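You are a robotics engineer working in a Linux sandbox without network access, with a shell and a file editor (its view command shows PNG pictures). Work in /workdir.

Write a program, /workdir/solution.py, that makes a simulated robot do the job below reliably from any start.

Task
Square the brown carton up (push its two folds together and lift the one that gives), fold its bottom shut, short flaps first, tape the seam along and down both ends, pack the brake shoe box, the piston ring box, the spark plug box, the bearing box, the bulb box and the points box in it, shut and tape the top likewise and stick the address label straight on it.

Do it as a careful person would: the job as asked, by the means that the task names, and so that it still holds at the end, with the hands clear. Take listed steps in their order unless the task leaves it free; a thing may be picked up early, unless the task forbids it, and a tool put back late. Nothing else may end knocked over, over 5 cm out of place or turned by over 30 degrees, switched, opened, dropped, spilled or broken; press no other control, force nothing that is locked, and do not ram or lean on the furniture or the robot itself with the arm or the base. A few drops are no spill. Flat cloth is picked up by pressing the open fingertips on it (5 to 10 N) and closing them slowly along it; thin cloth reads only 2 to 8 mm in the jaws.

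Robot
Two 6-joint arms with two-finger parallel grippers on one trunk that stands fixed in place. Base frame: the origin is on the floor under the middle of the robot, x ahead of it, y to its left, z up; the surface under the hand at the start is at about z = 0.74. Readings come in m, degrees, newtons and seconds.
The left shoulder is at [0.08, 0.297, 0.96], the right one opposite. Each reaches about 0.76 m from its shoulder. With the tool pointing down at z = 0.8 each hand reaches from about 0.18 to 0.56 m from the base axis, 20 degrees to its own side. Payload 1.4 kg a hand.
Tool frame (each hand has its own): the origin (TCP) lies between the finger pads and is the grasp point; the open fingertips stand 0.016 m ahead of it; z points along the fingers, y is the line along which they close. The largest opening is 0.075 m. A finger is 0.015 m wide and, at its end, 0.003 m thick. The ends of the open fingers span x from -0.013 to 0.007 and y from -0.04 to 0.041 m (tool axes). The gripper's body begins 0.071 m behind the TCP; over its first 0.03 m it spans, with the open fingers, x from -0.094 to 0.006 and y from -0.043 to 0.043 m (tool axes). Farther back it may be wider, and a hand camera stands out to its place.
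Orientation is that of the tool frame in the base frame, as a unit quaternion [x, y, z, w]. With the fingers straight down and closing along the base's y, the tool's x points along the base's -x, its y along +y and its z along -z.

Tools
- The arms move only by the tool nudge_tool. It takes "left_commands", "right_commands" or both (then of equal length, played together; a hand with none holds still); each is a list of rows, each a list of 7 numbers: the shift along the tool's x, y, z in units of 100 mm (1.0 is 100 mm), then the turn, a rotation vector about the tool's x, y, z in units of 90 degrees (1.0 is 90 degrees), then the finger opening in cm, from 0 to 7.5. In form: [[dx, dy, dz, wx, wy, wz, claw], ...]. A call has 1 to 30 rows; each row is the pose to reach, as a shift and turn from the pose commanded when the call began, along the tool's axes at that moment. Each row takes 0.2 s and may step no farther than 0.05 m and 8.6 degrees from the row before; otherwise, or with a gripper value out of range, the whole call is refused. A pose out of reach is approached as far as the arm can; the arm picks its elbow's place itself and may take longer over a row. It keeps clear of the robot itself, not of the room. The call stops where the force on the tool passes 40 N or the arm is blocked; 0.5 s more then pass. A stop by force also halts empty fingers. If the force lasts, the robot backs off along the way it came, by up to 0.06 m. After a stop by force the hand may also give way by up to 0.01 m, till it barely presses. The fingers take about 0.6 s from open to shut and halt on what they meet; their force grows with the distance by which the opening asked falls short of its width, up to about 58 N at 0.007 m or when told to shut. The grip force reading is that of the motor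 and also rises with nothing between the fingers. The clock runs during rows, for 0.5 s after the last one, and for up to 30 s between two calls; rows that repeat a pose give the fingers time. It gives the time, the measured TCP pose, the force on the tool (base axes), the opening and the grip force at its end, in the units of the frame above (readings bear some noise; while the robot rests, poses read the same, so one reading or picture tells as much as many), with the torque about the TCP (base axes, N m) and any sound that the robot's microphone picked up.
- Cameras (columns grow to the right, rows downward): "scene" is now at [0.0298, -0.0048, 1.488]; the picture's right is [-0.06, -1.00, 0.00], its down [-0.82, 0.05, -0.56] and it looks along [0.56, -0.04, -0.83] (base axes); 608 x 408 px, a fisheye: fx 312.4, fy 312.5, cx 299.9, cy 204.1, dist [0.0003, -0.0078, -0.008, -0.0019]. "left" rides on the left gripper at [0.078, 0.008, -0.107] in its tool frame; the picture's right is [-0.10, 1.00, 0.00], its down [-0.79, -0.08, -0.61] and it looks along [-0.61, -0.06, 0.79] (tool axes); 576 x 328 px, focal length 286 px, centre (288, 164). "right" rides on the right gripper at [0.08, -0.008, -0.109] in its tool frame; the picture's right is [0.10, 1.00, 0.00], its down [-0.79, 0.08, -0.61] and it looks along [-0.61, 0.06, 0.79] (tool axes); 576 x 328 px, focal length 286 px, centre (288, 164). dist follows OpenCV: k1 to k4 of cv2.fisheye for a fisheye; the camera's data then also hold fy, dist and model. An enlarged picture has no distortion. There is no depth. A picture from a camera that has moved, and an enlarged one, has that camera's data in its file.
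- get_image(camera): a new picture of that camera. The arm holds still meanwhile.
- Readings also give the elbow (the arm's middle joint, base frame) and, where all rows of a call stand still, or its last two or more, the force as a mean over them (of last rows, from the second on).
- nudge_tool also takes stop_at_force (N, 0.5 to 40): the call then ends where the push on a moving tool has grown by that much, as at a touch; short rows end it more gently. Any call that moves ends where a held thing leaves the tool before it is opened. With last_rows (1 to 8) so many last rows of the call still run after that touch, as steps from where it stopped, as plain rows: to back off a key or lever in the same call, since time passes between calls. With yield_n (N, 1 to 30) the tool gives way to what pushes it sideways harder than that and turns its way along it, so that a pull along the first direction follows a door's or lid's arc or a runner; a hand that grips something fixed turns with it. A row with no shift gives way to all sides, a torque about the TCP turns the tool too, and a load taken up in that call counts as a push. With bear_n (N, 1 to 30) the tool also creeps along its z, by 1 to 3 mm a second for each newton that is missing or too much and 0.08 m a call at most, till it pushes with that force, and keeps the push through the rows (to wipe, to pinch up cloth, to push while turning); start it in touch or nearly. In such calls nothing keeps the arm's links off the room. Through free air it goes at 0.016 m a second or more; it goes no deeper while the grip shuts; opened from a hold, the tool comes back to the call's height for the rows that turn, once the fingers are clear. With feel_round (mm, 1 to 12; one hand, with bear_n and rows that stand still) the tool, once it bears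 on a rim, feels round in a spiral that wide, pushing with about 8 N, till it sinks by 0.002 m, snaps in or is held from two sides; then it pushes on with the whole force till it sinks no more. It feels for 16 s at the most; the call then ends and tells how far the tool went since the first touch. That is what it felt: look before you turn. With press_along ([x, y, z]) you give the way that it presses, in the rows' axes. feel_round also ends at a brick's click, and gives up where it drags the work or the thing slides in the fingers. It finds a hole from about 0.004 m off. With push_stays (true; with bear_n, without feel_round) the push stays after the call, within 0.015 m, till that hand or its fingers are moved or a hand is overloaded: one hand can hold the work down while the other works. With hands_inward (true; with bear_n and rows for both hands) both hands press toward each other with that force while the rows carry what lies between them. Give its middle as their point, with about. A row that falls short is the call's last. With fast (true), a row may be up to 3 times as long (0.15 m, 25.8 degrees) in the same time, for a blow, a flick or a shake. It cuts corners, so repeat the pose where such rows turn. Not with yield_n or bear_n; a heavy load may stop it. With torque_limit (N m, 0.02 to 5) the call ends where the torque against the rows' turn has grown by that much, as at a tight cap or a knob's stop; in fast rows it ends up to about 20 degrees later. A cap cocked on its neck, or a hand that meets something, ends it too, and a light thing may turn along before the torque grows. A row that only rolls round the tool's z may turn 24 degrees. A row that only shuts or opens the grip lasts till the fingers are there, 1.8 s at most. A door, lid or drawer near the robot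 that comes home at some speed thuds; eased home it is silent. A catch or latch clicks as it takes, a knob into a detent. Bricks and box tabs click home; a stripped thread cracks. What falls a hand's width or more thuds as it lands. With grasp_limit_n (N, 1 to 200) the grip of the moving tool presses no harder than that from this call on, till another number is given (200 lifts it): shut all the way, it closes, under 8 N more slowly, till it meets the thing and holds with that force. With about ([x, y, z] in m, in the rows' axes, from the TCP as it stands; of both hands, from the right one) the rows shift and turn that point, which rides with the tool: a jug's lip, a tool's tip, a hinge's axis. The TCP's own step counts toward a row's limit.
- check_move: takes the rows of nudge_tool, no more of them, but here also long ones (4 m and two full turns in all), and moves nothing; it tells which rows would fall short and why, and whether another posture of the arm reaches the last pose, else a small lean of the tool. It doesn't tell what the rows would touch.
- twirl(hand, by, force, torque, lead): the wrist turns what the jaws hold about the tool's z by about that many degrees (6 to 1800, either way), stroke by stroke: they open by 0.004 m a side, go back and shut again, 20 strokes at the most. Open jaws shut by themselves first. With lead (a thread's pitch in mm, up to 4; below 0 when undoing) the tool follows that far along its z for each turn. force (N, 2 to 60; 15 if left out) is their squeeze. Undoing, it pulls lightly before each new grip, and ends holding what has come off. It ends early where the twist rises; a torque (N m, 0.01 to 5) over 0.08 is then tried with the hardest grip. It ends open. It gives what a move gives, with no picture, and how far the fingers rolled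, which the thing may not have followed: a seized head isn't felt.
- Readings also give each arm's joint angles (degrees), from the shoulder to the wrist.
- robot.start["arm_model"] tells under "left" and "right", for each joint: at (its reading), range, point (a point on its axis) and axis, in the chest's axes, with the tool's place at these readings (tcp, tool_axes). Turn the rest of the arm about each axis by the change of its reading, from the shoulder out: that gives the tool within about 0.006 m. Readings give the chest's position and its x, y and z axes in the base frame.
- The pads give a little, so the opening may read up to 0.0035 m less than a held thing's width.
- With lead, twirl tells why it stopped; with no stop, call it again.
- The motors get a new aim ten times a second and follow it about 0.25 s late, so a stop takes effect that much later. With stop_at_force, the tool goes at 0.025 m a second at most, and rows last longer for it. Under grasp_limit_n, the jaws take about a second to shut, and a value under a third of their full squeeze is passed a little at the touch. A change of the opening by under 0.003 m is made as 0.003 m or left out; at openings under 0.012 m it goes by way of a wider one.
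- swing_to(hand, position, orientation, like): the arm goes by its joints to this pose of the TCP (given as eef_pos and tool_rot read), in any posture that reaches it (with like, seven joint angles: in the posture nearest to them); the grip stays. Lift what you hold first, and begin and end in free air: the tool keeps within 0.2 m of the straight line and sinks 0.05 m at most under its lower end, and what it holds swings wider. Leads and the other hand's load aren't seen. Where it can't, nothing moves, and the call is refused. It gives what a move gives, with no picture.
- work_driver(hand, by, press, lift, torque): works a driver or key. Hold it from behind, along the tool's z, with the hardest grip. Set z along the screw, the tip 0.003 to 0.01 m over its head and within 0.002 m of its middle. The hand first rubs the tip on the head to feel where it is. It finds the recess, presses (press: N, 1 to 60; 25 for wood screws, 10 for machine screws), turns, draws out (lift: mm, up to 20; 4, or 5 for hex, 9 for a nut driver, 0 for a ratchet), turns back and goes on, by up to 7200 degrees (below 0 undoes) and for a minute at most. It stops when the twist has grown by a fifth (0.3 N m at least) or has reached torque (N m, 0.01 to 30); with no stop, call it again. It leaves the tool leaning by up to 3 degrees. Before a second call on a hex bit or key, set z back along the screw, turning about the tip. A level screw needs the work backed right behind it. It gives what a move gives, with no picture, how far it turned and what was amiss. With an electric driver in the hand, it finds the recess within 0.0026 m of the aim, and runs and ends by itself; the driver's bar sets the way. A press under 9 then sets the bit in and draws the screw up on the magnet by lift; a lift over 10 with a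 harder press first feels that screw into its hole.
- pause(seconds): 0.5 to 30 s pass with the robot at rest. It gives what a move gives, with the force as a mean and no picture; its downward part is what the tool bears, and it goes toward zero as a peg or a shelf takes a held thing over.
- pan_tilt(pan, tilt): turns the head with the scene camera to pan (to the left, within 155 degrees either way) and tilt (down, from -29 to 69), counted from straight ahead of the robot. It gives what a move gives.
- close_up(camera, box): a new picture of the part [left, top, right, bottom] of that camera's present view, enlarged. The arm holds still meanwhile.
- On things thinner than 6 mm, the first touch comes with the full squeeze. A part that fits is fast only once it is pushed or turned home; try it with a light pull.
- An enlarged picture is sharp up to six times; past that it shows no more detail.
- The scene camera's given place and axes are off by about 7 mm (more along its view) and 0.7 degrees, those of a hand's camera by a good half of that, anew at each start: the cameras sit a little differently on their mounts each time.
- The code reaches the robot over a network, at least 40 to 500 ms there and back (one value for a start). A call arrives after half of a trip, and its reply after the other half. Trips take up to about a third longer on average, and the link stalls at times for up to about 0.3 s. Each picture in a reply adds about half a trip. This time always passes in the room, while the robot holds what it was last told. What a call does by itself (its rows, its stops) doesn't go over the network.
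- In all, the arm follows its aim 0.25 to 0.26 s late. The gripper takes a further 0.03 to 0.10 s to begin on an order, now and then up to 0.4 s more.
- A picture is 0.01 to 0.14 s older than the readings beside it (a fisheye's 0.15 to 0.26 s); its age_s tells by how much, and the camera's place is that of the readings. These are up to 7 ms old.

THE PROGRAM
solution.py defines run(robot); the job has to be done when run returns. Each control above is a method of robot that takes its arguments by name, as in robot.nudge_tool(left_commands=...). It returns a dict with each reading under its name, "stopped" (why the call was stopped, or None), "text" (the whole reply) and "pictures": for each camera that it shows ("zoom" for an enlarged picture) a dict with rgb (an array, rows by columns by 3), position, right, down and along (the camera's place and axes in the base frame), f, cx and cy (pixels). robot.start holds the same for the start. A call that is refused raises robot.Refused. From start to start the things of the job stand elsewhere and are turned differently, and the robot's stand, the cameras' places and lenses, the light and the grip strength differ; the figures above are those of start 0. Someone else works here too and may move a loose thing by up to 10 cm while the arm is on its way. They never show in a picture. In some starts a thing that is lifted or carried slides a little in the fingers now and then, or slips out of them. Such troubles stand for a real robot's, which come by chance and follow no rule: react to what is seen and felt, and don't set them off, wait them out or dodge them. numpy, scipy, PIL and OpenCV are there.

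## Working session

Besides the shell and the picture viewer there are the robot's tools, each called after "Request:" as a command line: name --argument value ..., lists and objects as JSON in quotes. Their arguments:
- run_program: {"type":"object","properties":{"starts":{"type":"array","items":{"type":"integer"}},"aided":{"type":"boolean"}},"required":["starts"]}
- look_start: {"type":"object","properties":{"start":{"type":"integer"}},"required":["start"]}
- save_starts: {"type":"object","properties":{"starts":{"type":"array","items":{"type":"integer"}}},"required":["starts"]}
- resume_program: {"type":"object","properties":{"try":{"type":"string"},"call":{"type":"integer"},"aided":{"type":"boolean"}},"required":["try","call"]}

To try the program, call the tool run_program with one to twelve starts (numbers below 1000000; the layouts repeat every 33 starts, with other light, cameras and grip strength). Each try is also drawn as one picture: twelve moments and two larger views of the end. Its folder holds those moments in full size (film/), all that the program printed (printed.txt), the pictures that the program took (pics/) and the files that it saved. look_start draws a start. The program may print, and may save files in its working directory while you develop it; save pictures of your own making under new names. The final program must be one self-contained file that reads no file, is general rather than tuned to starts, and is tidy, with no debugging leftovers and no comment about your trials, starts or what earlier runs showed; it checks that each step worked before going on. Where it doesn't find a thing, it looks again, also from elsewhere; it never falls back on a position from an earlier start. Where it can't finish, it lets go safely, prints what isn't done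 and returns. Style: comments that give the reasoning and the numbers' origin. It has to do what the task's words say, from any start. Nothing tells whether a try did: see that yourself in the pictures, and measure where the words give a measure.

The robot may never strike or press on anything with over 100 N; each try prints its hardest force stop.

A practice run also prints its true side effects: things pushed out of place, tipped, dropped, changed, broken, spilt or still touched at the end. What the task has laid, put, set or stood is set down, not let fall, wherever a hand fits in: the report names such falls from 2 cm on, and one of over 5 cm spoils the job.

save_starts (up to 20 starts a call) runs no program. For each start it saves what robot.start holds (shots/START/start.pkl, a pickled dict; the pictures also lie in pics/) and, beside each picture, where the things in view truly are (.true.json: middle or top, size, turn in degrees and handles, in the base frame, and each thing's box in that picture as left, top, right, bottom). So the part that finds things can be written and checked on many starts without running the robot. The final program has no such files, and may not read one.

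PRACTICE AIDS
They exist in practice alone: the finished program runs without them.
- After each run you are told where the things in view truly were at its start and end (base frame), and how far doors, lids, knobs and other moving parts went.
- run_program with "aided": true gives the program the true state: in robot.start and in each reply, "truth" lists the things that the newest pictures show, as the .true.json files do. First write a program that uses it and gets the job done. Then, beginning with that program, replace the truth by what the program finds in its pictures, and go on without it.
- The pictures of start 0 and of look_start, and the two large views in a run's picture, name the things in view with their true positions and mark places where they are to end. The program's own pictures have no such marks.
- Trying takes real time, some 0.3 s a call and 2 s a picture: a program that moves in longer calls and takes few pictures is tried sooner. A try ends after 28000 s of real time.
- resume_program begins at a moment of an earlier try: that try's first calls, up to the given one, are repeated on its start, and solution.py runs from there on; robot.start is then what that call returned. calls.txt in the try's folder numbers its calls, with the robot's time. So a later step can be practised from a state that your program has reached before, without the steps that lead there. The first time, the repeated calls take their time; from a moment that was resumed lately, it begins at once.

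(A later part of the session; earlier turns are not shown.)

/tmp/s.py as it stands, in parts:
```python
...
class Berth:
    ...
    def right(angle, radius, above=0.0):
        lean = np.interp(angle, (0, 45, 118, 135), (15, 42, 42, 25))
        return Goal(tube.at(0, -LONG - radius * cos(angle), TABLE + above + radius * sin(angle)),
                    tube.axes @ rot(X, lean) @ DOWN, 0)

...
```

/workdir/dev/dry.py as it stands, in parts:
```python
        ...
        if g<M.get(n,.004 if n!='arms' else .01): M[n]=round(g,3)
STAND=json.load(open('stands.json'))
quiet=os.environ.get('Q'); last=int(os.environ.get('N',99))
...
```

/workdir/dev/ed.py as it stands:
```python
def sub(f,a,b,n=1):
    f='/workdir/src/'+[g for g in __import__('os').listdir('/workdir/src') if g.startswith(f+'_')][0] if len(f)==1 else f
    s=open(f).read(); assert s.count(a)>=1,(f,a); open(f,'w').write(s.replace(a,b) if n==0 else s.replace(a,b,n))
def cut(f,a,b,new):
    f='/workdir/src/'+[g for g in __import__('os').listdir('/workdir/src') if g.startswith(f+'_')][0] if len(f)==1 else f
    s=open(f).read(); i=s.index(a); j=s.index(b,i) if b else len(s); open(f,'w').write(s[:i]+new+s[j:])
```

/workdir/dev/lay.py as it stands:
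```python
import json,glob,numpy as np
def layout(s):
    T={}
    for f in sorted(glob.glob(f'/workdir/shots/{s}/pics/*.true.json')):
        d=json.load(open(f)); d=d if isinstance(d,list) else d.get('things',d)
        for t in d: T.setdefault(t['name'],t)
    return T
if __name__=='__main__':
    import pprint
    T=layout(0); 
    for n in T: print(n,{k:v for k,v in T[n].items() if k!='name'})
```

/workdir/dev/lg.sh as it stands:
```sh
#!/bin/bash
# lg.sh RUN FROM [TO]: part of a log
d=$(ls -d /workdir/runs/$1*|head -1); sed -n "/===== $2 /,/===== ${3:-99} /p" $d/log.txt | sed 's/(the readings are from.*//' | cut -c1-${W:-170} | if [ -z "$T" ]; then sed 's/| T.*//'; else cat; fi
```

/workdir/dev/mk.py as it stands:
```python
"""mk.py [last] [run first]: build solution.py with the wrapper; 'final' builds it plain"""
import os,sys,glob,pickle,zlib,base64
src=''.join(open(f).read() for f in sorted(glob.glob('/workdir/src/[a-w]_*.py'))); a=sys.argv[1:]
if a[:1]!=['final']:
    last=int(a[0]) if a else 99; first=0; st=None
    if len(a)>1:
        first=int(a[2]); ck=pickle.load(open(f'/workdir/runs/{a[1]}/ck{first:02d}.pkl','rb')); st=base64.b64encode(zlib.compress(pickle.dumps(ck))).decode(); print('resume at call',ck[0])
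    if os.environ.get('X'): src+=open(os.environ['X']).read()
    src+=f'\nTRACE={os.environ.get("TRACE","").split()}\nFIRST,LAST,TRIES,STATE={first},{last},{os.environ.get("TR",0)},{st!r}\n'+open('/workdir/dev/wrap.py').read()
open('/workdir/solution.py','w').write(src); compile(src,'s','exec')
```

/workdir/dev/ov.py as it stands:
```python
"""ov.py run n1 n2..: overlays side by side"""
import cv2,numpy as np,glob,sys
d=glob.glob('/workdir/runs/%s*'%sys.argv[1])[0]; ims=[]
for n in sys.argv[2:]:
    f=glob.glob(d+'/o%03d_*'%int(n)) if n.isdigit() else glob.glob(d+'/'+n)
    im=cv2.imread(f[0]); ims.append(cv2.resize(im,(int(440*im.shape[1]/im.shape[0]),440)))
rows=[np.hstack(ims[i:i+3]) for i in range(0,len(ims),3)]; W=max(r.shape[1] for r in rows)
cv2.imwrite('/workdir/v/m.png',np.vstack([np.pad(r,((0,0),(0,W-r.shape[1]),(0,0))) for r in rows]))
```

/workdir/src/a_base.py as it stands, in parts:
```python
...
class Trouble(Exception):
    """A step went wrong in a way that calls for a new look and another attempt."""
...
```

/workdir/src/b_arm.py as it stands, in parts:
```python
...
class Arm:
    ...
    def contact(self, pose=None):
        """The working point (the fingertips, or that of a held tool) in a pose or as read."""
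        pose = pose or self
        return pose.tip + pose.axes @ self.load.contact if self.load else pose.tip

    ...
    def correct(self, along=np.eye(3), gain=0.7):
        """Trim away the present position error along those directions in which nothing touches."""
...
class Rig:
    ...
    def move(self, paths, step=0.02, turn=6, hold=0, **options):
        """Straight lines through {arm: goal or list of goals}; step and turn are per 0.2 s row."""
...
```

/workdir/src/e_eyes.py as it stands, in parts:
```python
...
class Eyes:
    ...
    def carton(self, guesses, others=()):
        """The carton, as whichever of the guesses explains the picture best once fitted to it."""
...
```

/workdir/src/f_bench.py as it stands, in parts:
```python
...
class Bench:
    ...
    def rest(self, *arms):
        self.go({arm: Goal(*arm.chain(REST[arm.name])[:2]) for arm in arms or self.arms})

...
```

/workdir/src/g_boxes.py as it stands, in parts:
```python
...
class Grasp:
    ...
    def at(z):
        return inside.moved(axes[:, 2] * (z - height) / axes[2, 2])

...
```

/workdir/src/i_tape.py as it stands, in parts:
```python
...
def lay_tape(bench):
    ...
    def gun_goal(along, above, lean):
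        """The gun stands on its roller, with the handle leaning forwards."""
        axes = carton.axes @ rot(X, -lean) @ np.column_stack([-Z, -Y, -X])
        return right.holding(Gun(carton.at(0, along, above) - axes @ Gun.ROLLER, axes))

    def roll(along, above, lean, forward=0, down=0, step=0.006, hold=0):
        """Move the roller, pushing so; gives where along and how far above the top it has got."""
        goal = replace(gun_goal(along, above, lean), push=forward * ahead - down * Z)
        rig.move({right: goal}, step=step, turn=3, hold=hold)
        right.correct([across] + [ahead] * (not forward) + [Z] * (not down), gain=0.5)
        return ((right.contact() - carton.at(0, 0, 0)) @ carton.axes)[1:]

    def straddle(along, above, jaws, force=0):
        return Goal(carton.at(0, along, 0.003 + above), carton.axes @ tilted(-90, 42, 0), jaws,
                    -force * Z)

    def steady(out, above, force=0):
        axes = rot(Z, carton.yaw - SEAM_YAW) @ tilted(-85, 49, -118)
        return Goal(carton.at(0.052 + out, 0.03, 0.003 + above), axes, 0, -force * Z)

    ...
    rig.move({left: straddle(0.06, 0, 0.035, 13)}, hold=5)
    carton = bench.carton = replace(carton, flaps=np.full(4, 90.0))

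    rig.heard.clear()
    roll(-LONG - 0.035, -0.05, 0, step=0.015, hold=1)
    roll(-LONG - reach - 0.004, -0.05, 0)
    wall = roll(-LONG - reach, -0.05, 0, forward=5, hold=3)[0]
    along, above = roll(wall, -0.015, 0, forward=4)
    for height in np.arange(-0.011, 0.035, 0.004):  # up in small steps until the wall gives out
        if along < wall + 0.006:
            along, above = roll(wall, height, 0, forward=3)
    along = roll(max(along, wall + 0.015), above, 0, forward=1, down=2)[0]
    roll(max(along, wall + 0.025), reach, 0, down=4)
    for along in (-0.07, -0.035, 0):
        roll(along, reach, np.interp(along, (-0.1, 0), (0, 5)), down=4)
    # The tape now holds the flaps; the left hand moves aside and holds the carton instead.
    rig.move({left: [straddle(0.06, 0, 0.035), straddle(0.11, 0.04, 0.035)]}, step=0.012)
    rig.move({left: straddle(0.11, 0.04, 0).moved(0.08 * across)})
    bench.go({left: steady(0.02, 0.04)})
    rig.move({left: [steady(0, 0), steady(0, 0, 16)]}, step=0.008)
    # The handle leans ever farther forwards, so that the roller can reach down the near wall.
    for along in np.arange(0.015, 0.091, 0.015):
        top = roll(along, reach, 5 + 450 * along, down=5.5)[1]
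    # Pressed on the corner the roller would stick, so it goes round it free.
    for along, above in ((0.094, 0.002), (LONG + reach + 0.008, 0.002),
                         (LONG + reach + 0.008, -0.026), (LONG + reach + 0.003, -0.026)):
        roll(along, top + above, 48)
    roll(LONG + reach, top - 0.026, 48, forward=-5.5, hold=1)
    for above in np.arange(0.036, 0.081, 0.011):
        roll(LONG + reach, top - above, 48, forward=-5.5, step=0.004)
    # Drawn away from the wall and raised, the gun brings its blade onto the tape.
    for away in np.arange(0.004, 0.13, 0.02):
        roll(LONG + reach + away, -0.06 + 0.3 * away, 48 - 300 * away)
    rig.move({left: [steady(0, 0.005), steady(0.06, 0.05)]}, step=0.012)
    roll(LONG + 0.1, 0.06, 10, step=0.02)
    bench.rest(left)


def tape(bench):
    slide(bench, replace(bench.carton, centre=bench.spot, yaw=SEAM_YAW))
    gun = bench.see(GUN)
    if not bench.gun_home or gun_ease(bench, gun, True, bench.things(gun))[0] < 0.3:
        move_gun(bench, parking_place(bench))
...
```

```bash
cd /workdir; W=175 T=1 dev/lg.sh 075_start0 6 | grep -v "^[0-9]* *[0-9.]* *T\[" | sed 's/bbf=\([0-9]*\) fbf=\([0-9]*\) lbf.*/\1 \2/' | tail -n +18 | head -90; cd dev; python ov.py 075 $(ls ../runs/075_start0 | grep held | cut -c2-4) $(ls ../runs/075_start0 | grep carton | tail -1| cut -c2-4) "pics/$(ls ../runs/075_start0/pics | grep zoom.png | tail -1)"
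```

```text
403  681.3      r [ 0.333 -0.43   0.767] e[-4 -1  0] r0 o50.7 | T[0.415 0.027 0.866] y70 t90 51 52
404  682.7      r [ 0.279 -0.244  0.819] e[-7 -3 -7] r1 o50.7 | T[0.415 0.027 0.866] y70 t90 51 52
406  686.8 gun [ 0.32  -0.289  0.769] y-66 err [-3. -6.  0.] 0
406  686.8 > take_gun True
408  691.9 gun None
410  696.9 gun [ 0.319 -0.289  0.769] y-67 err [-4. -6.  0.] 0
412  703.1      r [ 0.288 -0.252  0.785] e[2 1 2] r1 o59.7 | T[0.415 0.027 0.866] y70 t90 51 52
413  704.1      r [ 0.286 -0.253  0.783] e[-1  0  0] r1 o59.7 | T[0.415 0.027 0.866] y70 t90 51 52
414  705.9      r [ 0.287 -0.252  0.748] e[1 1 0] r1 o59.7 | T[0.415 0.027 0.866] y70 t90 51 52
415  706.9      r [ 0.287 -0.253  0.748] e[0 1 0] r1 o59.7 | T[0.415 0.027 0.866] y70 t90 51 52
416  708.9      r [ 0.287 -0.253  0.748] e[1 0 0] r1 o21.8 | T[0.415 0.027 0.866] y70 t90 51 52
417  710.9      r [ 0.326 -0.444  0.841] e[-4 -5 -4] r1 o21.8 | T[0.415 0.027 0.866] y70 t90 51 52
417  710.9 > lay_tape
418  710.9 carton Carton [ 0.415  0.026 69.5   -2.25  50.    78.75  53.75  80.   ] T[0.415 0.027 0.866] y70 t90 51 52
421  720.6      r [ 0.584 -0.038  0.891] e[-1  0  4] r1 o21.8 | T[0.415 0.027 0.866] y70 t90 51 52
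423  721.7      r [ 0.587 -0.038  0.891] e[2 0 4] r1 o21.8 | T[0.415 0.027 0.866] y70 t90 51 52
425  722.8      r [ 0.586 -0.037  0.885] e[ 1  0 -2] r1 o21.8 | T[0.415 0.027 0.866] y70 t90 51 52
427  723.9      r [ 0.585 -0.038  0.884] e[ 0  0 -3] r1 o21.8 | T[0.415 0.027 0.866] y70 t90 51 52
429  723.9 held gun True roller moved [-17.   8.  -1.] ('origin err', array([-1.,  1., -7.]), 'handle err', array([ 6.,  2., -6.]))
431  729.3      l [0.358 0.047 1.002] e[-1  0  2] r0 o74.9 | T[0.415 0.027 0.866] y70 t90 51 52
433  730.4      l [0.359 0.046 1.   ] e[ 0 -1  0] r0 o74.9 | T[0.415 0.027 0.866] y70 t90 51 52
435  730.4 carton Carton [ 0.413  0.024 70.25  -3.    47.5   78.75  53.75  80.   ] T[0.415 0.027 0.866] y70 t90 51 52
436  732.5      l [0.359 0.046 0.971] e[ 0 -1  1] r1 o74.9 | T[0.415 0.027 0.866] y70 t90 51 52
438  735.0      l [0.356 0.05  0.922] e[-2  3  2] r1 F10 o74.1 | T[0.415 0.027 0.866] y70 t90 90 89
440  736.9      l [0.358 0.054 0.92 ] e[-1  7  0] r2 F13 o35.9 | T[0.413 0.022 0.866] y70 t90 bbf=90 fbf=90 ftf=4 lbf=92 rbf=93 rw=87
442  738.4      r [ 0.55  -0.025  0.857] e[ -2   0 -10] r1 o21.8 | T[0.413 0.022 0.866] y70 t90 bbf=90 fbf=90 ftf=4 lbf=92 rbf=93 rw=87
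444  739.7      r [ 0.535 -0.022  0.86 ] e[-1 -2 -7] r1 o21.8 | T[0.413 0.022 0.866] y70 t90 bbf=90 fbf=90 ftf=4 lbf=92 rbf=93 rw=87
446  741.9      r [ 0.522 -0.015  0.861] e[-11   3  -6] r3 F5 o21.8 | T[0.413 0.022 0.866] y70 t90 bbf=90 fbf=90 ftf=4 lbf=92 rbf=93 rw=87
448  744.0    !  heard: rip
448  744.0      r [ 0.522 -0.016  0.893] e[ 0 -2 -9] r2 F4 o21.8 | T[0.413 0.022 0.866] y70 t90 bbf=90 fbf=90 ftf=4 lbf=92 rbf=93 rw=87
450  744.9      r [ 0.523 -0.016  0.902] e[ 1 -2 -4] r1 F3 o21.8 | T[0.413 0.022 0.866] y70 t90 bbf=90 fbf=90 ftf=4 lbf=92 rbf=93 rw=87
452  745.8      r [ 0.524 -0.014  0.911] e[2 0 1] r1 F3 o21.8 | T[0.413 0.022 0.866] y70 t90 bbf=90 fbf=90 ftf=4 lbf=92 rbf=93 rw=87
454  746.8      r [ 0.523 -0.012  0.917] e[1 2 3] r1 F3 o21.8 | T[0.413 0.022 0.866] y70 t90 bbf=90 fbf=90 ftf=4 lbf=92 rbf=93 rw=87
456  747.7      r [ 0.52  -0.01   0.921] e[-2  4  3] r1 F3 o21.8 | T[0.413 0.022 0.866] y70 t90 bbf=90 fbf=90 ftf=4 lbf=92 rbf=93 rw=87
458  748.6      r [ 0.513 -0.008  0.927] e[-10   6   5] r2 F3 o21.8 | T[0.413 0.022 0.866] y70 t90 bbf=90 fbf=90 ftf=4 lbf=92 rbf=93 rw=87
460  749.9      r [ 0.488 -0.004  0.927] e[-20   5   0] r4 F2 o21.8 | T[0.413 0.022 0.866] y70 t90 bbf=90 fbf=90 ftf=4 lbf=92 rbf=93 rw=87
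462  751.4    !  heard: rip
462  751.4      r [ 0.487 -0.004  0.926] e[-2 -2 -5] r2 F4 o21.8 | T[0.413 0.022 0.866] y70 t90 bbf=90 fbf=90 ftf=4 lbf=92 rbf=93 rw=87
464  752.8      r [ 0.481 -0.002  0.927] e[ 0 -4 -4] r2 F4 o21.8 | T[0.413 0.022 0.866] y70 t90 bbf=90 fbf=90 ftf=4 lbf=92 rbf=93 rw=87
466  754.9    !  heard: rip
466  754.9      r [0.449 0.011 0.926] e[ 2 -2 -5] r2 F4 o21.8 | T[0.413 0.022 0.866] y70 t90 bbf=90 fbf=90 ftf=4 lbf=92 rbf=93 rw=87
468  757.1    !  heard: rip
468  757.1      r [0.416 0.024 0.927] e[ 1 -1 -4] r2 F4 o21.8 | T[0.413 0.022 0.866] y70 t90 bbf=90 fbf=90 ftf=4 lbf=92 rbf=93 rw=87
470  758.8      l [0.361 0.048 0.922] e[3 1 2] r1 o35.1 | T[0.414 0.023 0.866] y70 t90 90 90
472  760.7      l [0.317 0.061 0.956] e[ 5 -4 -4] r1 o35.1 | T[0.414 0.023 0.866] y70 t90 90 90
474  762.2      l [0.341 0.137 0.955] e[ 2 -2 -5] r1 o0.0 | T[0.414 0.023 0.866] y70 t90 90 90
477  768.5      l [0.407 0.088 0.926] e[2 3 6] r1 o0.0 | T[0.414 0.023 0.866] y70 t90 90 90
479  770.4      l [0.407 0.09  0.919] e[ 2  5 -1] r1 F16 o0.0 | T[0.414 0.023 0.866] y70 t90 90 90
481  772.6    !  heard: rip
481  772.6      r [0.398 0.029 0.925] e[-2 -2 -6] r2 F6 o21.8 | T[0.414 0.023 0.866] y70 t90 90 90
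483  774.7    !  heard: rip
483  774.7      r [0.386 0.035 0.924] e[-1 -1 -7] r2 F6 o21.8 | T[0.414 0.023 0.866] y70 t90 90 90
485  776.8      r [0.372 0.04  0.924] e[ 0 -2 -7] r3 F6 o21.8 | T[0.414 0.023 0.866] y70 t90 90 90
487  778.9    !  heard: rip
487  778.9      r [0.357 0.046 0.923] e[-1 -1 -8] r3 F6 o21.8 | T[0.414 0.023 0.866] y70 t90 90 90
489  781.0    !  heard: rip
489  781.0      r [0.342 0.05  0.922] e[-3 -2 -9] r3 F6 o21.8 | T[0.414 0.023 0.866] y70 t90 90 90
491  783.2      r [0.329 0.056 0.921] e[ -1  -2 -10] r3 F6 o21.8 | T[0.414 0.023 0.866] y70 t90 90 90
493  784.6      r [0.333 0.072 0.935] e[ 6 13 12] r1 o21.8 | T[0.414 0.023 0.866] y70 t90 90 90
495  786.7      r [0.294 0.074 0.923] e[ 5  1 -1] r1 o21.8 | T[0.414 0.023 0.866] y70 t90 90 90
497  788.4      r [0.292 0.08  0.903] e[2 7 8] r1 o21.8 | T[0.414 0.023 0.866] y70 t90 90 90
499  789.3      r [0.293 0.074 0.896] e[-1  3  1] r1 o21.8 | T[0.414 0.023 0.866] y70 t90 90 90
501  790.6    !  heard: snap, rip
501  790.6      r [0.3   0.067 0.895] e[ 3 -3 -1] r2 F6 o21.8 | T[0.415 0.023 0.866] y70 t90 90 90
503  792.0      r [0.3   0.068 0.893] e[ 3 -2  7] r1 F6 o21.8 | T[0.415 0.023 0.866] y70 t90 90 90
505  793.3    !  heard: rip
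505  793.3      r [0.3   0.069 0.877] e[ 3 -1  3] r1 F6 o21.8 | T[0.415 0.023 0.866] y70 t90 90 90
507  794.6    !  heard: rip
507  794.6      r [0.301 0.071 0.866] e[3 1 3] r1 F6 o21.8 | T[0.415 0.023 0.866] y70 t90 90 90
509  795.9      r [0.3   0.07  0.853] e[3 1 0] r2 F6 o21.8 | T[0.415 0.023 0.866] y70 t90 90 90
511  797.2      r [0.3   0.07  0.842] e[3 0 1] r2 F6 o21.8 | T[0.415 0.023 0.866] y70 t90 90 90
513  798.9      r [0.293 0.065 0.842] e[ -1  -6 -17] r1 o21.8 | T[0.415 0.023 0.866] y70 t90 90 90
515  800.2      r [0.275 0.077 0.854] e[  1  -2 -11] r1 o21.8 | T[0.415 0.023 0.866] y70 t90 90 90
517  801.5      r [0.255 0.086 0.864] e[-1  1 -6] r1 o21.8 | T[0.415 0.023 0.866] y70 t90 90 90
519  802.8      r [0.237 0.093 0.873] e[ 0  1 -3] r1 o21.8 | T[0.415 0.023 0.866] y70 t90 90 90
521  803.9      r [0.219 0.101 0.881] e[ 1  2 -1] r1 o21.8 | T[0.415 0.023 0.866] y70 t90 90 90
523  805.1    !  heard: snap
523  805.1      r [0.199 0.108 0.887] e[-1  1 -1] r1 o21.8 | T[0.415 0.023 0.866] y70 t90 90 90
525  806.3      r [0.18  0.114 0.893] e[-1  1 -1] r1 o21.8 | T[0.415 0.023 0.866] y70 t90 90 90
527  808.2      l [0.408 0.087 0.922] e[ 3  2 -3] r1 o0.0 | T[0.415 0.023 0.866] y70 t90 90 90
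529  810.3      l [0.424 0.14  0.97 ] e[-2 -1  0] r1 o0.0 | T[0.415 0.023 0.866] y70 t90 90 90
531  812.0      r [0.215 0.104 0.983] e[-2  4  6] r1 o21.8 | T[0.415 0.023 0.866] y70 t90 90 90
536  825.8      r [ 0.332 -0.438  0.797] e[2 1 3] r0 o21.8 | T[0.415 0.023 0.866] y70 t90 90 90
537  826.8      r [ 0.331 -0.438  0.795] e[1 1 1] r0 o21.8 | T[0.415 0.023 0.866] y70 t90 90 90
538  828.4      r [ 0.331 -0.438  0.771] e[1 0 0] r0 o21.8 | T[0.415 0.023 0.866] y70 t90 90 90
539  829.4      r [ 0.328 -0.44   0.766] e[-2 -1 -1] r1 o21.8 | T[0.415 0.023 0.866] y70 t90 90 90
540  832.0      r [ 0.328 -0.44   0.766] e[-2 -1 -1] r1 o50.7 | T[0.415 0.023 0.866] y70 t90 90 90
541  833.4      r [ 0.279 -0.25   0.828] e[-5 -2 -7] r1 o50.7 | T[0.415 0.023 0.866] y70 t90 90 90
543  838.2 carton Carton [ 0.414  0.022 69.75  -2.438 90.    90.    90.    90.   ] T[0.415 0.023 0.866] y70 t90 90 90
543  838.2 END real 548
```

View /workdir/v/m.png

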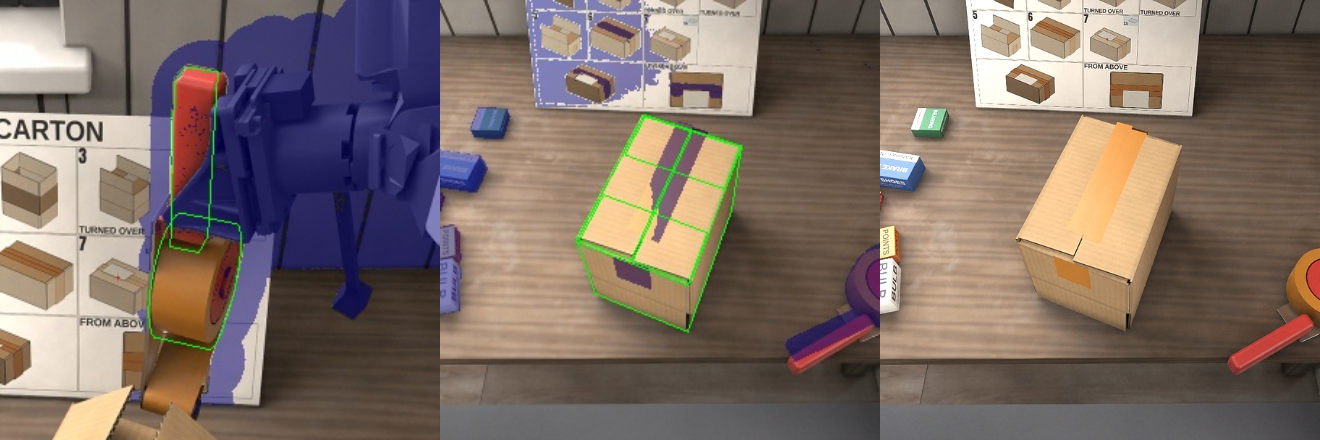

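```bash
cd /workdir/dev; cat h2.py | head -90; grep -l "snap" ../runs/*/printed.txt ../runs/*/log.txt 2>/dev/null | tr '\n' ' '; cat /tmp/dry1.txt
```

```text
def run(robot):
    B=Bot(robot); B.Rt.cg=0; top=.917
    B.joint('left',V(.25,.45,.98),DOWN,0)
    park_gun(B); B.joint('right',V(.3,-.3,.98),DOWN,0)
    C,y,R0=state(B); t=B.truth['address label']; az=t['yaw']+90; A=hdir(az); L=V(*t['centre'])
    turn_cw(B,C,y,V(.44,.04,0),-3,top); C,y,R0=state(B)
    if y>6: turn_short(B,C,y,V(.42,.04,0),-5,top); C,y,R0=state(B)
    R=labR(az,30); E=L-A*.040
    via(B,'right',V(.33,-.35,1.0),labR(30,45),3)
    via(B,'right',tip(E-A*.05+Z*.08,R),R,3); B.go(right=(tip(E-A*.045+Z*.002,R),R),hold=1); e=B.Rt.cp-B.Rt.p; B.go(right=(B.Rt.cp+e,R),hold=1)
    B.go(right=(tip(E+e,R),R,2.2),v=.008,hold=1)
    B.go(right=(None,None,0),hold=4,grasp_limit_n=20)
    B.go(right=(tip(E+e-A*.1+Z*.12,R),R),v=.008,hold=1); B.pic('right'); lab(B,'off')
    R=labR(y+90,30); P=lambda u,h,w=-.028:C+R0@V(w,u,0)+Z*(top+h)
    via(B,'right',tip(P(-.12,.11),R),R,0); B.go(right=(tip(P(-.025,.095),R),R),hold=2); e=B.Rt.cp-B.Rt.p
    def z(tag):
        zoom_at(B,'scene',P(0,0),.28); t=B.truth['address label']; print(tag,np.round((V(*t['centre'])-P(0,0,0))@R0*1e3),t['yaw']-y,t['tilt'],t['foot_top_z'],np.round((B.Rt.p+B.Rt.R[:,2]*.016-P(0,0,0))@R0*1e3))
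    for u,h in ((-.025,.07),(-.035,.05),(-.045,.025),(-.05,.008)):
        B.go(right=(tip(P(u,h),R)+e,R),v=.008,hold=1); z(h)
    RL=R0@rot(X,-40)@DOWN@rot(Z,-40)
    via(B,'left',tip(P(.12,.06),RL),RL,0); B.go(left=[press(1,P(.035,.02),RL),press(1,P(.035,0),RL),press(1,P(.035,0),RL,-Z*5)],v=.012,hold=2); z('press')
    B.go(right=(None,None,1),hold=3); z('open')
    B.go(right=(B.Rt.cp-R0[:,1]*.035+Z*.004,),v=.005,hold=1); z('back')
    B.go(right=(B.Rt.cp-R0[:,1]*.07+Z*.04,),v=.01,hold=1); z('away')
    B.go(left=[press(1,P(u,0),RL,-Z*4) for u in (.02,0,-.02,-.045)],v=.008,hold=1); z('wiped')
    B.go(left=[press(1,P(-.045,.03),RL),press(1,P(.12,.06),RL)]); z('done')
../runs/032_start6/printed.txt ../runs/034_start6/printed.txt ../runs/035_start6/printed.txt ../runs/075_start0/log.txt == start 0 0.243 -0.533
Traceback (most recent call last):
  File "/workdir/dev/dry.py", line 93, in <module>
    try: step(bench)
         ~~~~^^^^^^^
  File "SRC", line 1333, in get_ready
  File "SRC", line 1114, in rest
  File "SRC", line 1111, in go
  File "SRC", line 469, in travel
  File "SRC", line 458, in way
  File "SRC", line 425, in route
  File "SRC", line 416, in clearance
AttributeError: 'dict' object has no attribute 'gap'
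```

```bash
cd /workdir/dev; sed -i 's/STAND=json/STANDS=json/; s/=STAND\[/=STANDS[/' dry.py; (Q=1 nice python dry.py $(seq 0 32) > /tmp/dry1.txt 2>&1 &) ; grep -ln "snap\|def tape\|roller" *.py | tr '\n' ' '; sed -n '/def tape/,/^def [a-su-z]/p' h1.py h3.py | head -70; grep -c snap ../runs/03[245]*/printed.txt
```

```text
gun0.py lib1.py wrap.py ../runs/032_start6/printed.txt:1
../runs/034_start6/printed.txt:1
../runs/035_start6/printed.txt:1
```

```bash
cd /workdir/runs; grep -n -B14 -A3 "snap" 035_start6/printed.txt | cut -c1-200 | head -60; for r in 0[0-4]*; do grep -il "snap" $r/*.txt; done 2>/dev/null | tr '\n' ' '
```

```text
7-[ 0.093  0.017 48.     0.     2.5  ] -> [0.097 0.017 0.016] lam 47
8-[ 0.097  0.017 48.     0.     2.5  ] -> [0.099 0.017 0.015] lam 48
9-[ 0.101  0.017 48.     0.     2.5  ] -> [0.106 0.016 0.015] lam 47
10-[ 0.105  0.016 48.     0.     2.5  ] -> [0.114 0.006 0.015] lam 47
11-[ 0.109  0.006 48.     0.     2.5  ] -> [0.116 0.    0.013] lam 47
12-[ 0.116 -0.008 48.    -3.     0.   ] -> [0.11  0.008 0.017] lam 49
13-  NOTE 331.5 ['heard: rip']
14-[ 0.11 -0.03 48.   -4.    0.  ] -> [0.105 0.011 0.029] lam 48
15-[ 0.105 -0.055 48.    -4.     0.   ] -> [0.102 0.014 0.045] lam 48
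16-[ 0.102 -0.055 48.     0.     0.   ] -> [ 0.112 -0.04   0.03 ] lam 47
17-[ 0.122 -0.049 42.     0.     0.   ] -> [ 0.124 -0.047  0.019] lam 42
18-[ 0.142 -0.043 36.     0.     0.   ] -> [ 0.144 -0.042  0.019] lam 36
19-[ 0.162 -0.037 30.     0.     0.   ] -> [ 0.165 -0.039  0.019] lam 30
20-[ 0.182 -0.031 24.     0.     0.   ] -> [ 0.184 -0.033  0.02 ] lam 25
21:  NOTE 341.7 ['heard: snap']
22-[ 0.202 -0.025 18.     0.     0.   ] -> [ 0.205 -0.028  0.019] lam 18
23-[ 0.222 -0.019 12.     0.     0.   ] -> [ 0.224 -0.022  0.019] lam 12
24-[ 0.19  0.08 10.    0.    0.  ] -> [0.191 0.09  0.024] lam 10
032_start6/printed.txt 034_start6/printed.txt 035_start6/printed.txt 036_start6/printed.txt 
```

```bash
cd /workdir/runs; cut -c1-150 036_start6/printed.txt | head -70; ls 036_start6; cd ../dev; grep -n "def run_tape\|def lay\|def tape\|rip" t*.py e*.py g*.py h*.py lib*.py | head; cat gun0.py | head -30
```

```text
 312.5 C[0.378, -0.034, 0.866] y-24.0 t90 lbf=92.4 bbf=90.3 bw=92.6 lw=87.4 fbf=90.3 rbf=90.4 ltf=1.2
-2,13,20 | 5,13,20 | 13,14,22 RIP | 19,13,23 | 24,13,23 | 30,13,24 | 36,13,25 RIP | 42,14,24 | 48,14,23 RIP | 54,14,23 | 60,14,23 | 68,14,22 RIP | 74,
95,23,28 | 121,20,25 | 123,-1,29 | 120,-8,26 | 112,-11,24 | 110,-12,24 | 105,-11,22 | 104,-11,21
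104,-11,22 RIP | 103,-13,23 | 103,-19,24 RIP | 103,-25,24 | 103,-29,24 | 103,-34,25 RIP | 103,-39,24 | 103,-43,24 | 103,-48,24 | 103,-50,24 | 102,-54,
114,-68,26 | 132,-65,24 | 154,-55,27 | 172,-45,24 | 192,-37,24 SNAP | 213,-31,24 | 232,-25,25
calls.txt
film
film.png
log.pkl
pics
printed.txt
solution.py
t14.py:9:    E=[e for e in E if e['tag'] in('pose','lift','grip')]
e3.py:22:    pickle.dump(out,open('grip.pkl','wb'))
g1.py:8:    G=rot(Z,yaw); R=G@gripR(0,0); p=hd+G[:,0]*.03
g1.py:11:    B.go(right=(None,None,0),hold=4); B.st('grip','r'); B.pic('right')
g2.py:6:    B.go(right=[(p+Z*.12,G@gripR(0,0)),(p+Z*.04,None)])
g2.py:9:    R=G@gripR(15,1); B.joint('right',V(.3,-.3,.96),rot(Z,0)@DOWN); B.pic('scene'); gt(B,'laid')
g2.py:10:    T=B.truth['red tape gun']; G=rot(Z,T['yaw']); p=V(*T['centre'])+G@GRIP; R=G@gripR(15,1); p[2]=.757
g2.py:12:    B.go(right=(None,None,0),hold=4); gt(B,'grip')
gun0.py:3:def gripR(tau,flip):
gun0.py:6:    return P+G@V(-L,.034,0),G@gripR(tau,flip)
def gunR(Hd,lam):
    c,s=cs(lam); u=-c*Z-s*Hd; v=-(c*Hd-s*Z); return np.column_stack([u,v,np.cross(u,v)])
def gripR(tau,flip):
    c,s=cs(tau); return frame([s,0,-c],y=[0,-1 if flip else 1,0])
def tool_from_roller(P,G,tau,flip,L=.20):
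    return P+G@V(-L,.034,0),G@gripR(tau,flip)
```

```bash
cd /workdir/runs; sed -n '/^def run(robot)/,$p' 036_start6/solution.py | cut -c1-260; sed -n '/^def run(robot)/,$p' 035_start6/solution.py | cut -c1-260; cut -c1-400 036_start6/printed.txt | sed -n 2p; cut -c1-400 036_start6/printed.txt | sed -n 4p
```

```text
def run(robot):
    B=Bot(robot); top=.917; C,y,R0=state(B); H=y+90; A=hdir(H); B.scam=B.pic('scene'); b=.024; trim=V(0,0,0); out=[]
    B.notes=lambda r:[]
    def to(a,h,lam,Fa=0,Fz=0,v=.006,**k):
        t=V(a,h,b)+trim
        r=B.go(right=gun_cmd(C+A*t[0]+Z*(top+t[1])+R0[:,0]*t[2],H,lam,A*Fa-Z*Fz),v=v,w=3,**k); P,G=roller_of(B.Rt)
        m=V((P-C)@A,P[2]-top,(P-C)@R0[:,0]); trim[:]+=.5*(V(a,h,b)-m)*V(Fa==0,Fz==0,1)
        out.append('%d,%d,%d'%tuple(np.round(m*1e3))+''.join(' '+w.upper()*r['text'].count(w) for w in ('rip\n','snap') if w in r['text'] and 0)+''.join(' '+l[7:].upper() for l in r['text'].split('\n') if l.startswith('heard')))
        return m
    def z(a=.1): zoom_at(B,'scene',C+A*a+Z*(top),.3)
    for a in np.arange(0,.096,.006): m=to(a,.014,5+a*450,0,5.5)
    ht=m[1]; print(' | '.join(out)); out.clear()
    to(.094,ht+.002,48); to(.122,ht+.002,48); to(.122,ht-.026,48); to(.118,ht-.026,48)
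    for F in (1.5,3,4.5,5.5): m=to(.112,ht-.026,48,-F)
    print(' | '.join(out)); out.clear()
    for h in np.arange(.03,.085,.004): to(.112,ht-h,48,-5.5)
    print(' | '.join(out)); out.clear()
    to(.116,-.06,48,0,0)
    for d in (.02,.04,.06,.08,.1,.12): to(.112+d,-.06+d*.3,48-d*300)
    print(' | '.join(out)); out.clear()
    B.go(left=[press(1,C+A*.07+R0[:,0]*.06+Z*(top+.01),ypr(-85,49,-118)),press(1,C+A*.07+R0[:,0]*.12+Z*(top+.05),ypr(-85,49,-118))]); to(.19,.08,10,v=.02); to(0,.08,0,v=.02); z()
def run(robot):
    B=Bot(robot); top=.917; C,y,R0=state(B); H=y+90; A=hdir(H); B.scam=B.pic('scene'); b=.024
    def to(a,h,lam,Fa=0,Fz=0,v=.006,**k):
        B.go(right=gun_cmd(C+A*a+Z*(top+h)+R0[:,0]*b,H,lam,A*Fa-Z*Fz),v=v,w=3,**k); P,G=roller_of(B.Rt)
        m=V((P-C)@A,P[2]-top)
        print(np.round((a,h,lam,Fa,Fz),3),'->',np.round((*m,(P-C)@R0[:,0]),3),'lam %.0f'%np.degrees(np.arcsin(G[2,1])))
        return m
    def z(a=.1): zoom_at(B,'scene',C+A*a+Z*(top),.3)
    m=to(.05,.014,20,0,4); m=to(.085,.014,48,0,3); ht=m[1]; a=.085
    while m[1]>ht-.012 and a<.15:
        a+=.004; m=to(a,min(ht,m[1]),48,0,2.5)
    m=to(m[0],m[1]-.008,48,-3,0); z()
    m=to(m[0],-.03,48,-4,0)
    m=to(m[0],-.055,48,-4,0); z()
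    to(m[0],-.055,48,0,0)
    for d in (.02,.04,.06,.08,.1,.12): to(m[0]+d,-.055+d*.3,48-d*300)
    B.go(left=[press(1,C+A*.07+R0[:,0]*.06+Z*(top+.01),ypr(-85,49,-118)),press(1,C+A*.07+R0[:,0]*.12+Z*(top+.05),ypr(-85,49,-118))]); to(.19,.08,10,v=.02); to(0,.08,0,v=.02); z()
-2,13,20 | 5,13,20 | 13,14,22 RIP | 19,13,23 | 24,13,23 | 30,13,24 | 36,13,25 RIP | 42,14,24 | 48,14,23 RIP | 54,14,23 | 60,14,23 | 68,14,22 RIP | 74,15,22 | 78,15,22 | 84,15,24 | 89,16,24 RIP
104,-11,22 RIP | 103,-13,23 | 103,-19,24 RIP | 103,-25,24 | 103,-29,24 | 103,-34,25 RIP | 103,-39,24 | 103,-43,24 | 103,-48,24 | 103,-50,24 | 102,-54,24 | 102,-59,24 | 103,-62,24 | 102,-66,24
```

```bash
cd /workdir/runs/075_start0; grep -n "get_image" calls.txt | sed -n '40,52p' | tr '\n' ';'; ls pics | tail -130 | tr '\n' ' ' | sed 's/[0-9]*_[a-z]*.json//g' ; ls ../036_start6/pics | tail -5; ls /workdir/v | head -30
```

```text
469:469 757.1 s get_image;471:471 758.9 s get_image;473:473 760.8 s get_image;475:475 762.3 s get_image;478:478 768.6 s get_image;480:480 770.5 s get_image;482:482 772.6 s get_image;484:484 774.8 s get_image;486:486 776.9 s get_image;488:488 779.0 s get_image;490:490 781.1 s get_image;492:492 783.2 s get_image;494:494 784.7 s get_image; 439_scene.png  440_zoom.png  441_zoom.png  443_zoom.png  459_zoom.png  461_zoom.png  463_zoom.png  471_zoom.png  476_scene.png  478_scene.png  480_scene.png  482_scene.png  483_zoom.png  486_scene.png  488_scene.png  489_zoom.png  491_scene.png  493_scene.png  495_scene.png  497_scene.png  499_scene.png  501_scene.png  503_scene.png  505_scene.png  507_scene.png  509_scene.png  511_scene.png  513_scene.png  515_scene.png  517_scene.png  519_scene.png  521_scene.png  523_scene.png  525_scene.png  527_scene.png  529_scene.png  532_scene.png  534_scene.png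  536_scene.png  538_scene.png  540_scene.png  542_scene.png  544_scene.png  546_scene.png  548_scene.png  550_scene.png  552_scene.png  554_scene.png  556_scene.png  558_scene.png  560_scene.png  562_scene.png  564_scene.png  566_scene.png  568_scene.png  570_scene.png  572_scene.png  574_scene.png  576_scene.png  578_scene.png  580_scene.png  582_scene.png  584_scene.png  586_scene.png  597_zoom.png 207_scene.png
208_scene.json
208_scene.png
260_zoom.json
260_zoom.png
grid0.png
grid18.png
grid27.png
grid9.png
lay.png
m.png
```

```bash
cd /workdir/runs/075_start0; python - <<'E'
import cv2,numpy as np
g=cv2.imread('pics/441_zoom.png'); g=cv2.resize(g[170:470,170:470],(520,520),interpolation=cv2.INTER_CUBIC)
ims=[cv2.resize(cv2.imread('pics/%d_scene.png'%n)[120:290,210:380],(260,260),interpolation=cv2.INTER_CUBIC) for n in (546,548,550,552,554,556)]
cv2.imwrite('/workdir/v/m.png',np.hstack([g,np.vstack([np.hstack(ims[:3]),np.hstack(ims[3:])])]))
E
```

```text
(no output)
```

View /workdir/v/m.png

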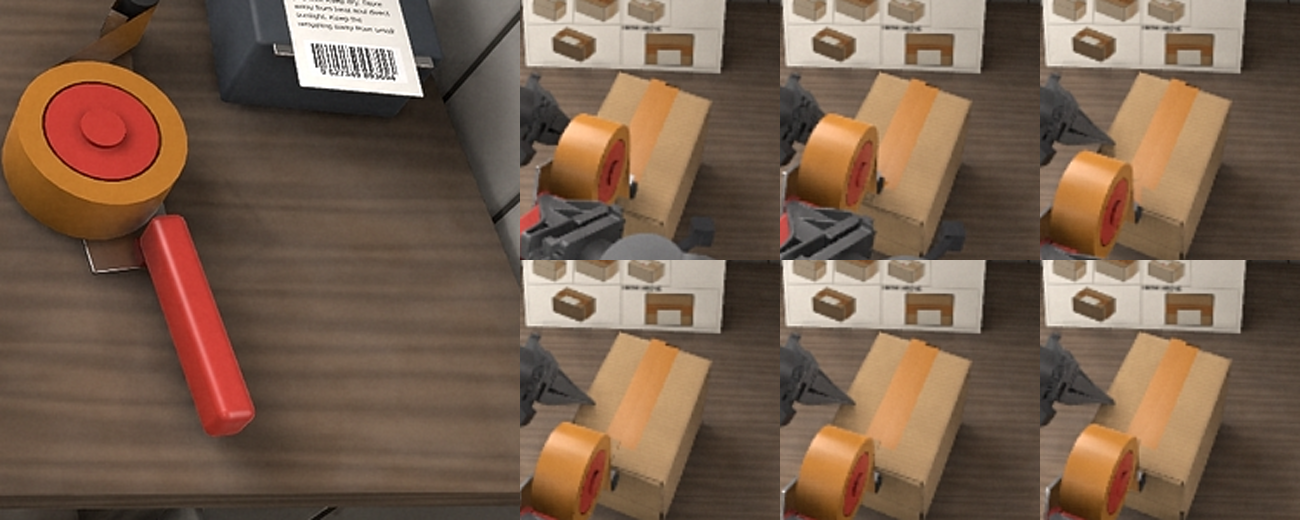

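```bash
cd /workdir/dev; python - <<'E'
from ed import *
cut('i','    def roll(along','    def straddle','''    def roll(along, above, lean, forward=0, down=0, step=0.006, hold=0):
        """Move the roller, pushing so; gives where along and how far above the top it has got."""
        free = [across] + [ahead] * (not forward) + [Z] * (not down)
        right.trim = sum(direction * (direction @ right.trim) for direction in free)
        goal = replace(gun_goal(along, above, lean), push=forward * ahead - down * Z)
        rig.move({right: goal}, step=step, turn=3, hold=hold)
        right.correct(free, gain=0.5)
        return ((right.contact() - carton.at(0, 0, 0)) @ carton.axes)[1:]

''')
cut('i',"    for height in np.arange(-0.011","    # The tape now holds",'''    for height in np.arange(-0.011, 0.035, 0.004):  # up in small steps until the wall gives out
        if along < wall + 0.005:
            along, above = roll(wall, height, 0, forward=3)
    along = roll(max(along, wall + 0.012), above, 0, forward=1, down=2.5)[0]
    for along in (max(along, wall + 0.025), -0.07, -0.035, 0):
        top = roll(along, above, np.interp(along, (-0.1, 0), (0, 5)), down=4)[1]
''')
cut('i',"    for along in np.arange(0.015, 0.091","    rig.move({left: [steady(0, 0.005)",'''    for along in np.arange(0.015, 0.091, 0.015):
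        top = above = roll(along, top, 5 + 450 * along, down=4.5)[1]
    # The tape parts if the roller skips more than 2 cm, so it feels its way over the corner.
    for aim in np.arange(0.096, 0.15, 0.005):
        if above > top - 0.01:
            along, above = roll(aim, top, 48, down=3)
    for _ in range(3):  # until its axle is below the edge; or else it would roll up again
        if above > top - 0.018:
            above = roll(along, top - 0.022, 48, hold=1)[1]
    wall = roll(along, min(above, top - 0.022), 48, forward=-4.5, hold=1)[0]
    for depth in np.arange(0.036, 0.081, 0.011):
        roll(wall, top - depth, 48, forward=-5, step=0.004)
    whole = "snap" not in rig.heard
    # Drawn away from the wall by 0.1, the tape is cut.
    for away in np.arange(0.004, 0.13, 0.02):
        roll(wall + away, -0.06 + 0.3 * away, 48 - 300 * away)
''')
sub('i','''    bench.rest(left)


def tape(''','''    bench.rest(left)
    # The tape rips off the roll audibly, about once in 0.025; the whole strip is 0.34 long.
    if not whole or rig.heard.count("rip") < 10:
        raise Trouble("the tape has not been laid in one piece")


def tape(''')
E
cat /tmp/dry1.txt; TR=1 python mk.py 9 073_start0 6
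```

```text
resume at call 385
```

Request:
resume_program --try "073_start0" --call 385 --aided true

```text
start 0: the program ran to its end; ended at 927 s after 153 calls; force stops 0; side effects: none; picture: runs/076_start0/film.png
truly, at the start (base frame, m): brown carton middle [0.344, 0.078, 0.742], turned -83.0 degrees; brake shoe box middle [0.569, 0.407, 0.758], turned 79.0 degrees; brown carton inside top [0.299, 0.073, 0.818], turned -83.0 degrees; piston ring box middle [0.601, 0.225, 0.749], turned -52.0 degrees; spark plug box middle [0.479, 0.257, 0.753], turned 71.0 degrees; bearing box middle [0.683, 0.36, 0.751], turned 177.0 degrees; bulb box middle [0.35, 0.361, 0.759], turned -169.0 degrees; points box middle [0.346, 0.254, 0.752], turned 110.0 degrees; address label middle [0.535, -0.438, 0.815], turned -96.0 degrees; brown carton back bottom flap middle [0.273, -0.081, 0.751], turned to 0.0 degrees (shut 90.0, open 0.0); brown carton back wall middle [0.361, -0.071, 0.751], turned to 178.0 degrees (shut 90.0, open 0.0); brown carton front bottom flap middle [0.255, 0.068, 0.742], turned to 0.0 degrees (shut 90.0, open 0.0); brown carton left bottom flap middle [0.255, 0.103, 0.748], turned to 0.0 degrees (shut 90.0, open 0.0); brown carton left wall middle [0.339, 0.113, 0.748], turned to 2.0 degrees (shut 90.0, open 0.0); brown carton back top flap middle [0.449, -0.06, 0.751], turned to 0.0 degrees (shut 90.0, open 0.0); brown carton left top flap middle [0.424, 0.123, 0.748], turned to 0.0 degrees (shut 90.0, open 0.0)
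truly, at the end (base frame, m): brown carton middle [0.465, 0.08, 0.792], turned -91.0 degrees; brake shoe box middle [0.57, 0.41, 0.758], turned 79.0 degrees; piston ring box middle [0.496, 0.437, 0.749], turned 0.0 degrees; spark plug box middle [0.407, 0.437, 0.753], turned 16.0 degrees; bearing box middle [0.683, 0.36, 0.751], turned 177.0 degrees; bulb box middle [0.35, 0.361, 0.759], turned -169.0 degrees; points box middle [0.422, 0.377, 0.752], turned -164.0 degrees; address label middle [0.535, -0.438, 0.815], turned -96.0 degrees; brown carton left top flap middle [0.39, 0.19, 0.877], turned to 0.6 degrees (shut 90.0, open 0.0); brown carton right top flap middle [0.385, -0.033, 0.877], turned to 0.0 degrees (shut 90.0, open 0.0); label feeder middle [0.561, -0.441, 0.777], turned -96.0 degrees; red tape gun middle [0.315, -0.275, 0.769], turned -59.0 degrees; brown carton front top flap middle [0.465, 0.08, 0.881], turned to 0.0 degrees (shut 90.0, open 0.0); brown carton left wall middle [0.39, 0.19, 0.792], turned to 87.4 degrees (shut 90.0, open 0.0); brown carton right wall middle [0.385, -0.033, 0.792], turned to 87.4 degrees (shut 90.0, open 0.0)
truly, parts that move: brown carton back bottom flap turns from 90 (shut) to 0 (open) degrees: 0 at the start, 0 to 90.4 on the way, 90.3 at the end; brown carton back wall turns from 90 (shut) to 0 (open) degrees: 178 at the start, 92.6 to 178 on the way, 92.6 at the end; brown carton front bottom flap turns from 90 (shut) to 0 (open) degrees: 0 at the start, 0 to 90.4 on the way, 90.3 at the end; brown carton left bottom flap turns from 90 (shut) to 0 (open) degrees: 0 at the start, 0 to 91.9 on the way, 90.1 at the end; brown carton left wall turns from 90 (shut) to 0 (open) degrees: 2 at the start, 2 to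 87.4 on the way, 87.4 at the end; brown carton back top flap turns from 90 (shut) to 0 (open) degrees: 0 at the start, -2 to 0 on the way, -0.4 at the end; brown carton left top flap turns from 90 (shut) to 0 (open) degrees: 0 at the start, 0 to 0.6 on the way, 0.6 at the end; brown carton right bottom flap turns from 90 (shut) to 0 (open) degrees: 93.3 at the start, 90.5 to 93.3 on the way, 90.5 at the end
calls 538 t 927.3 real 453
```

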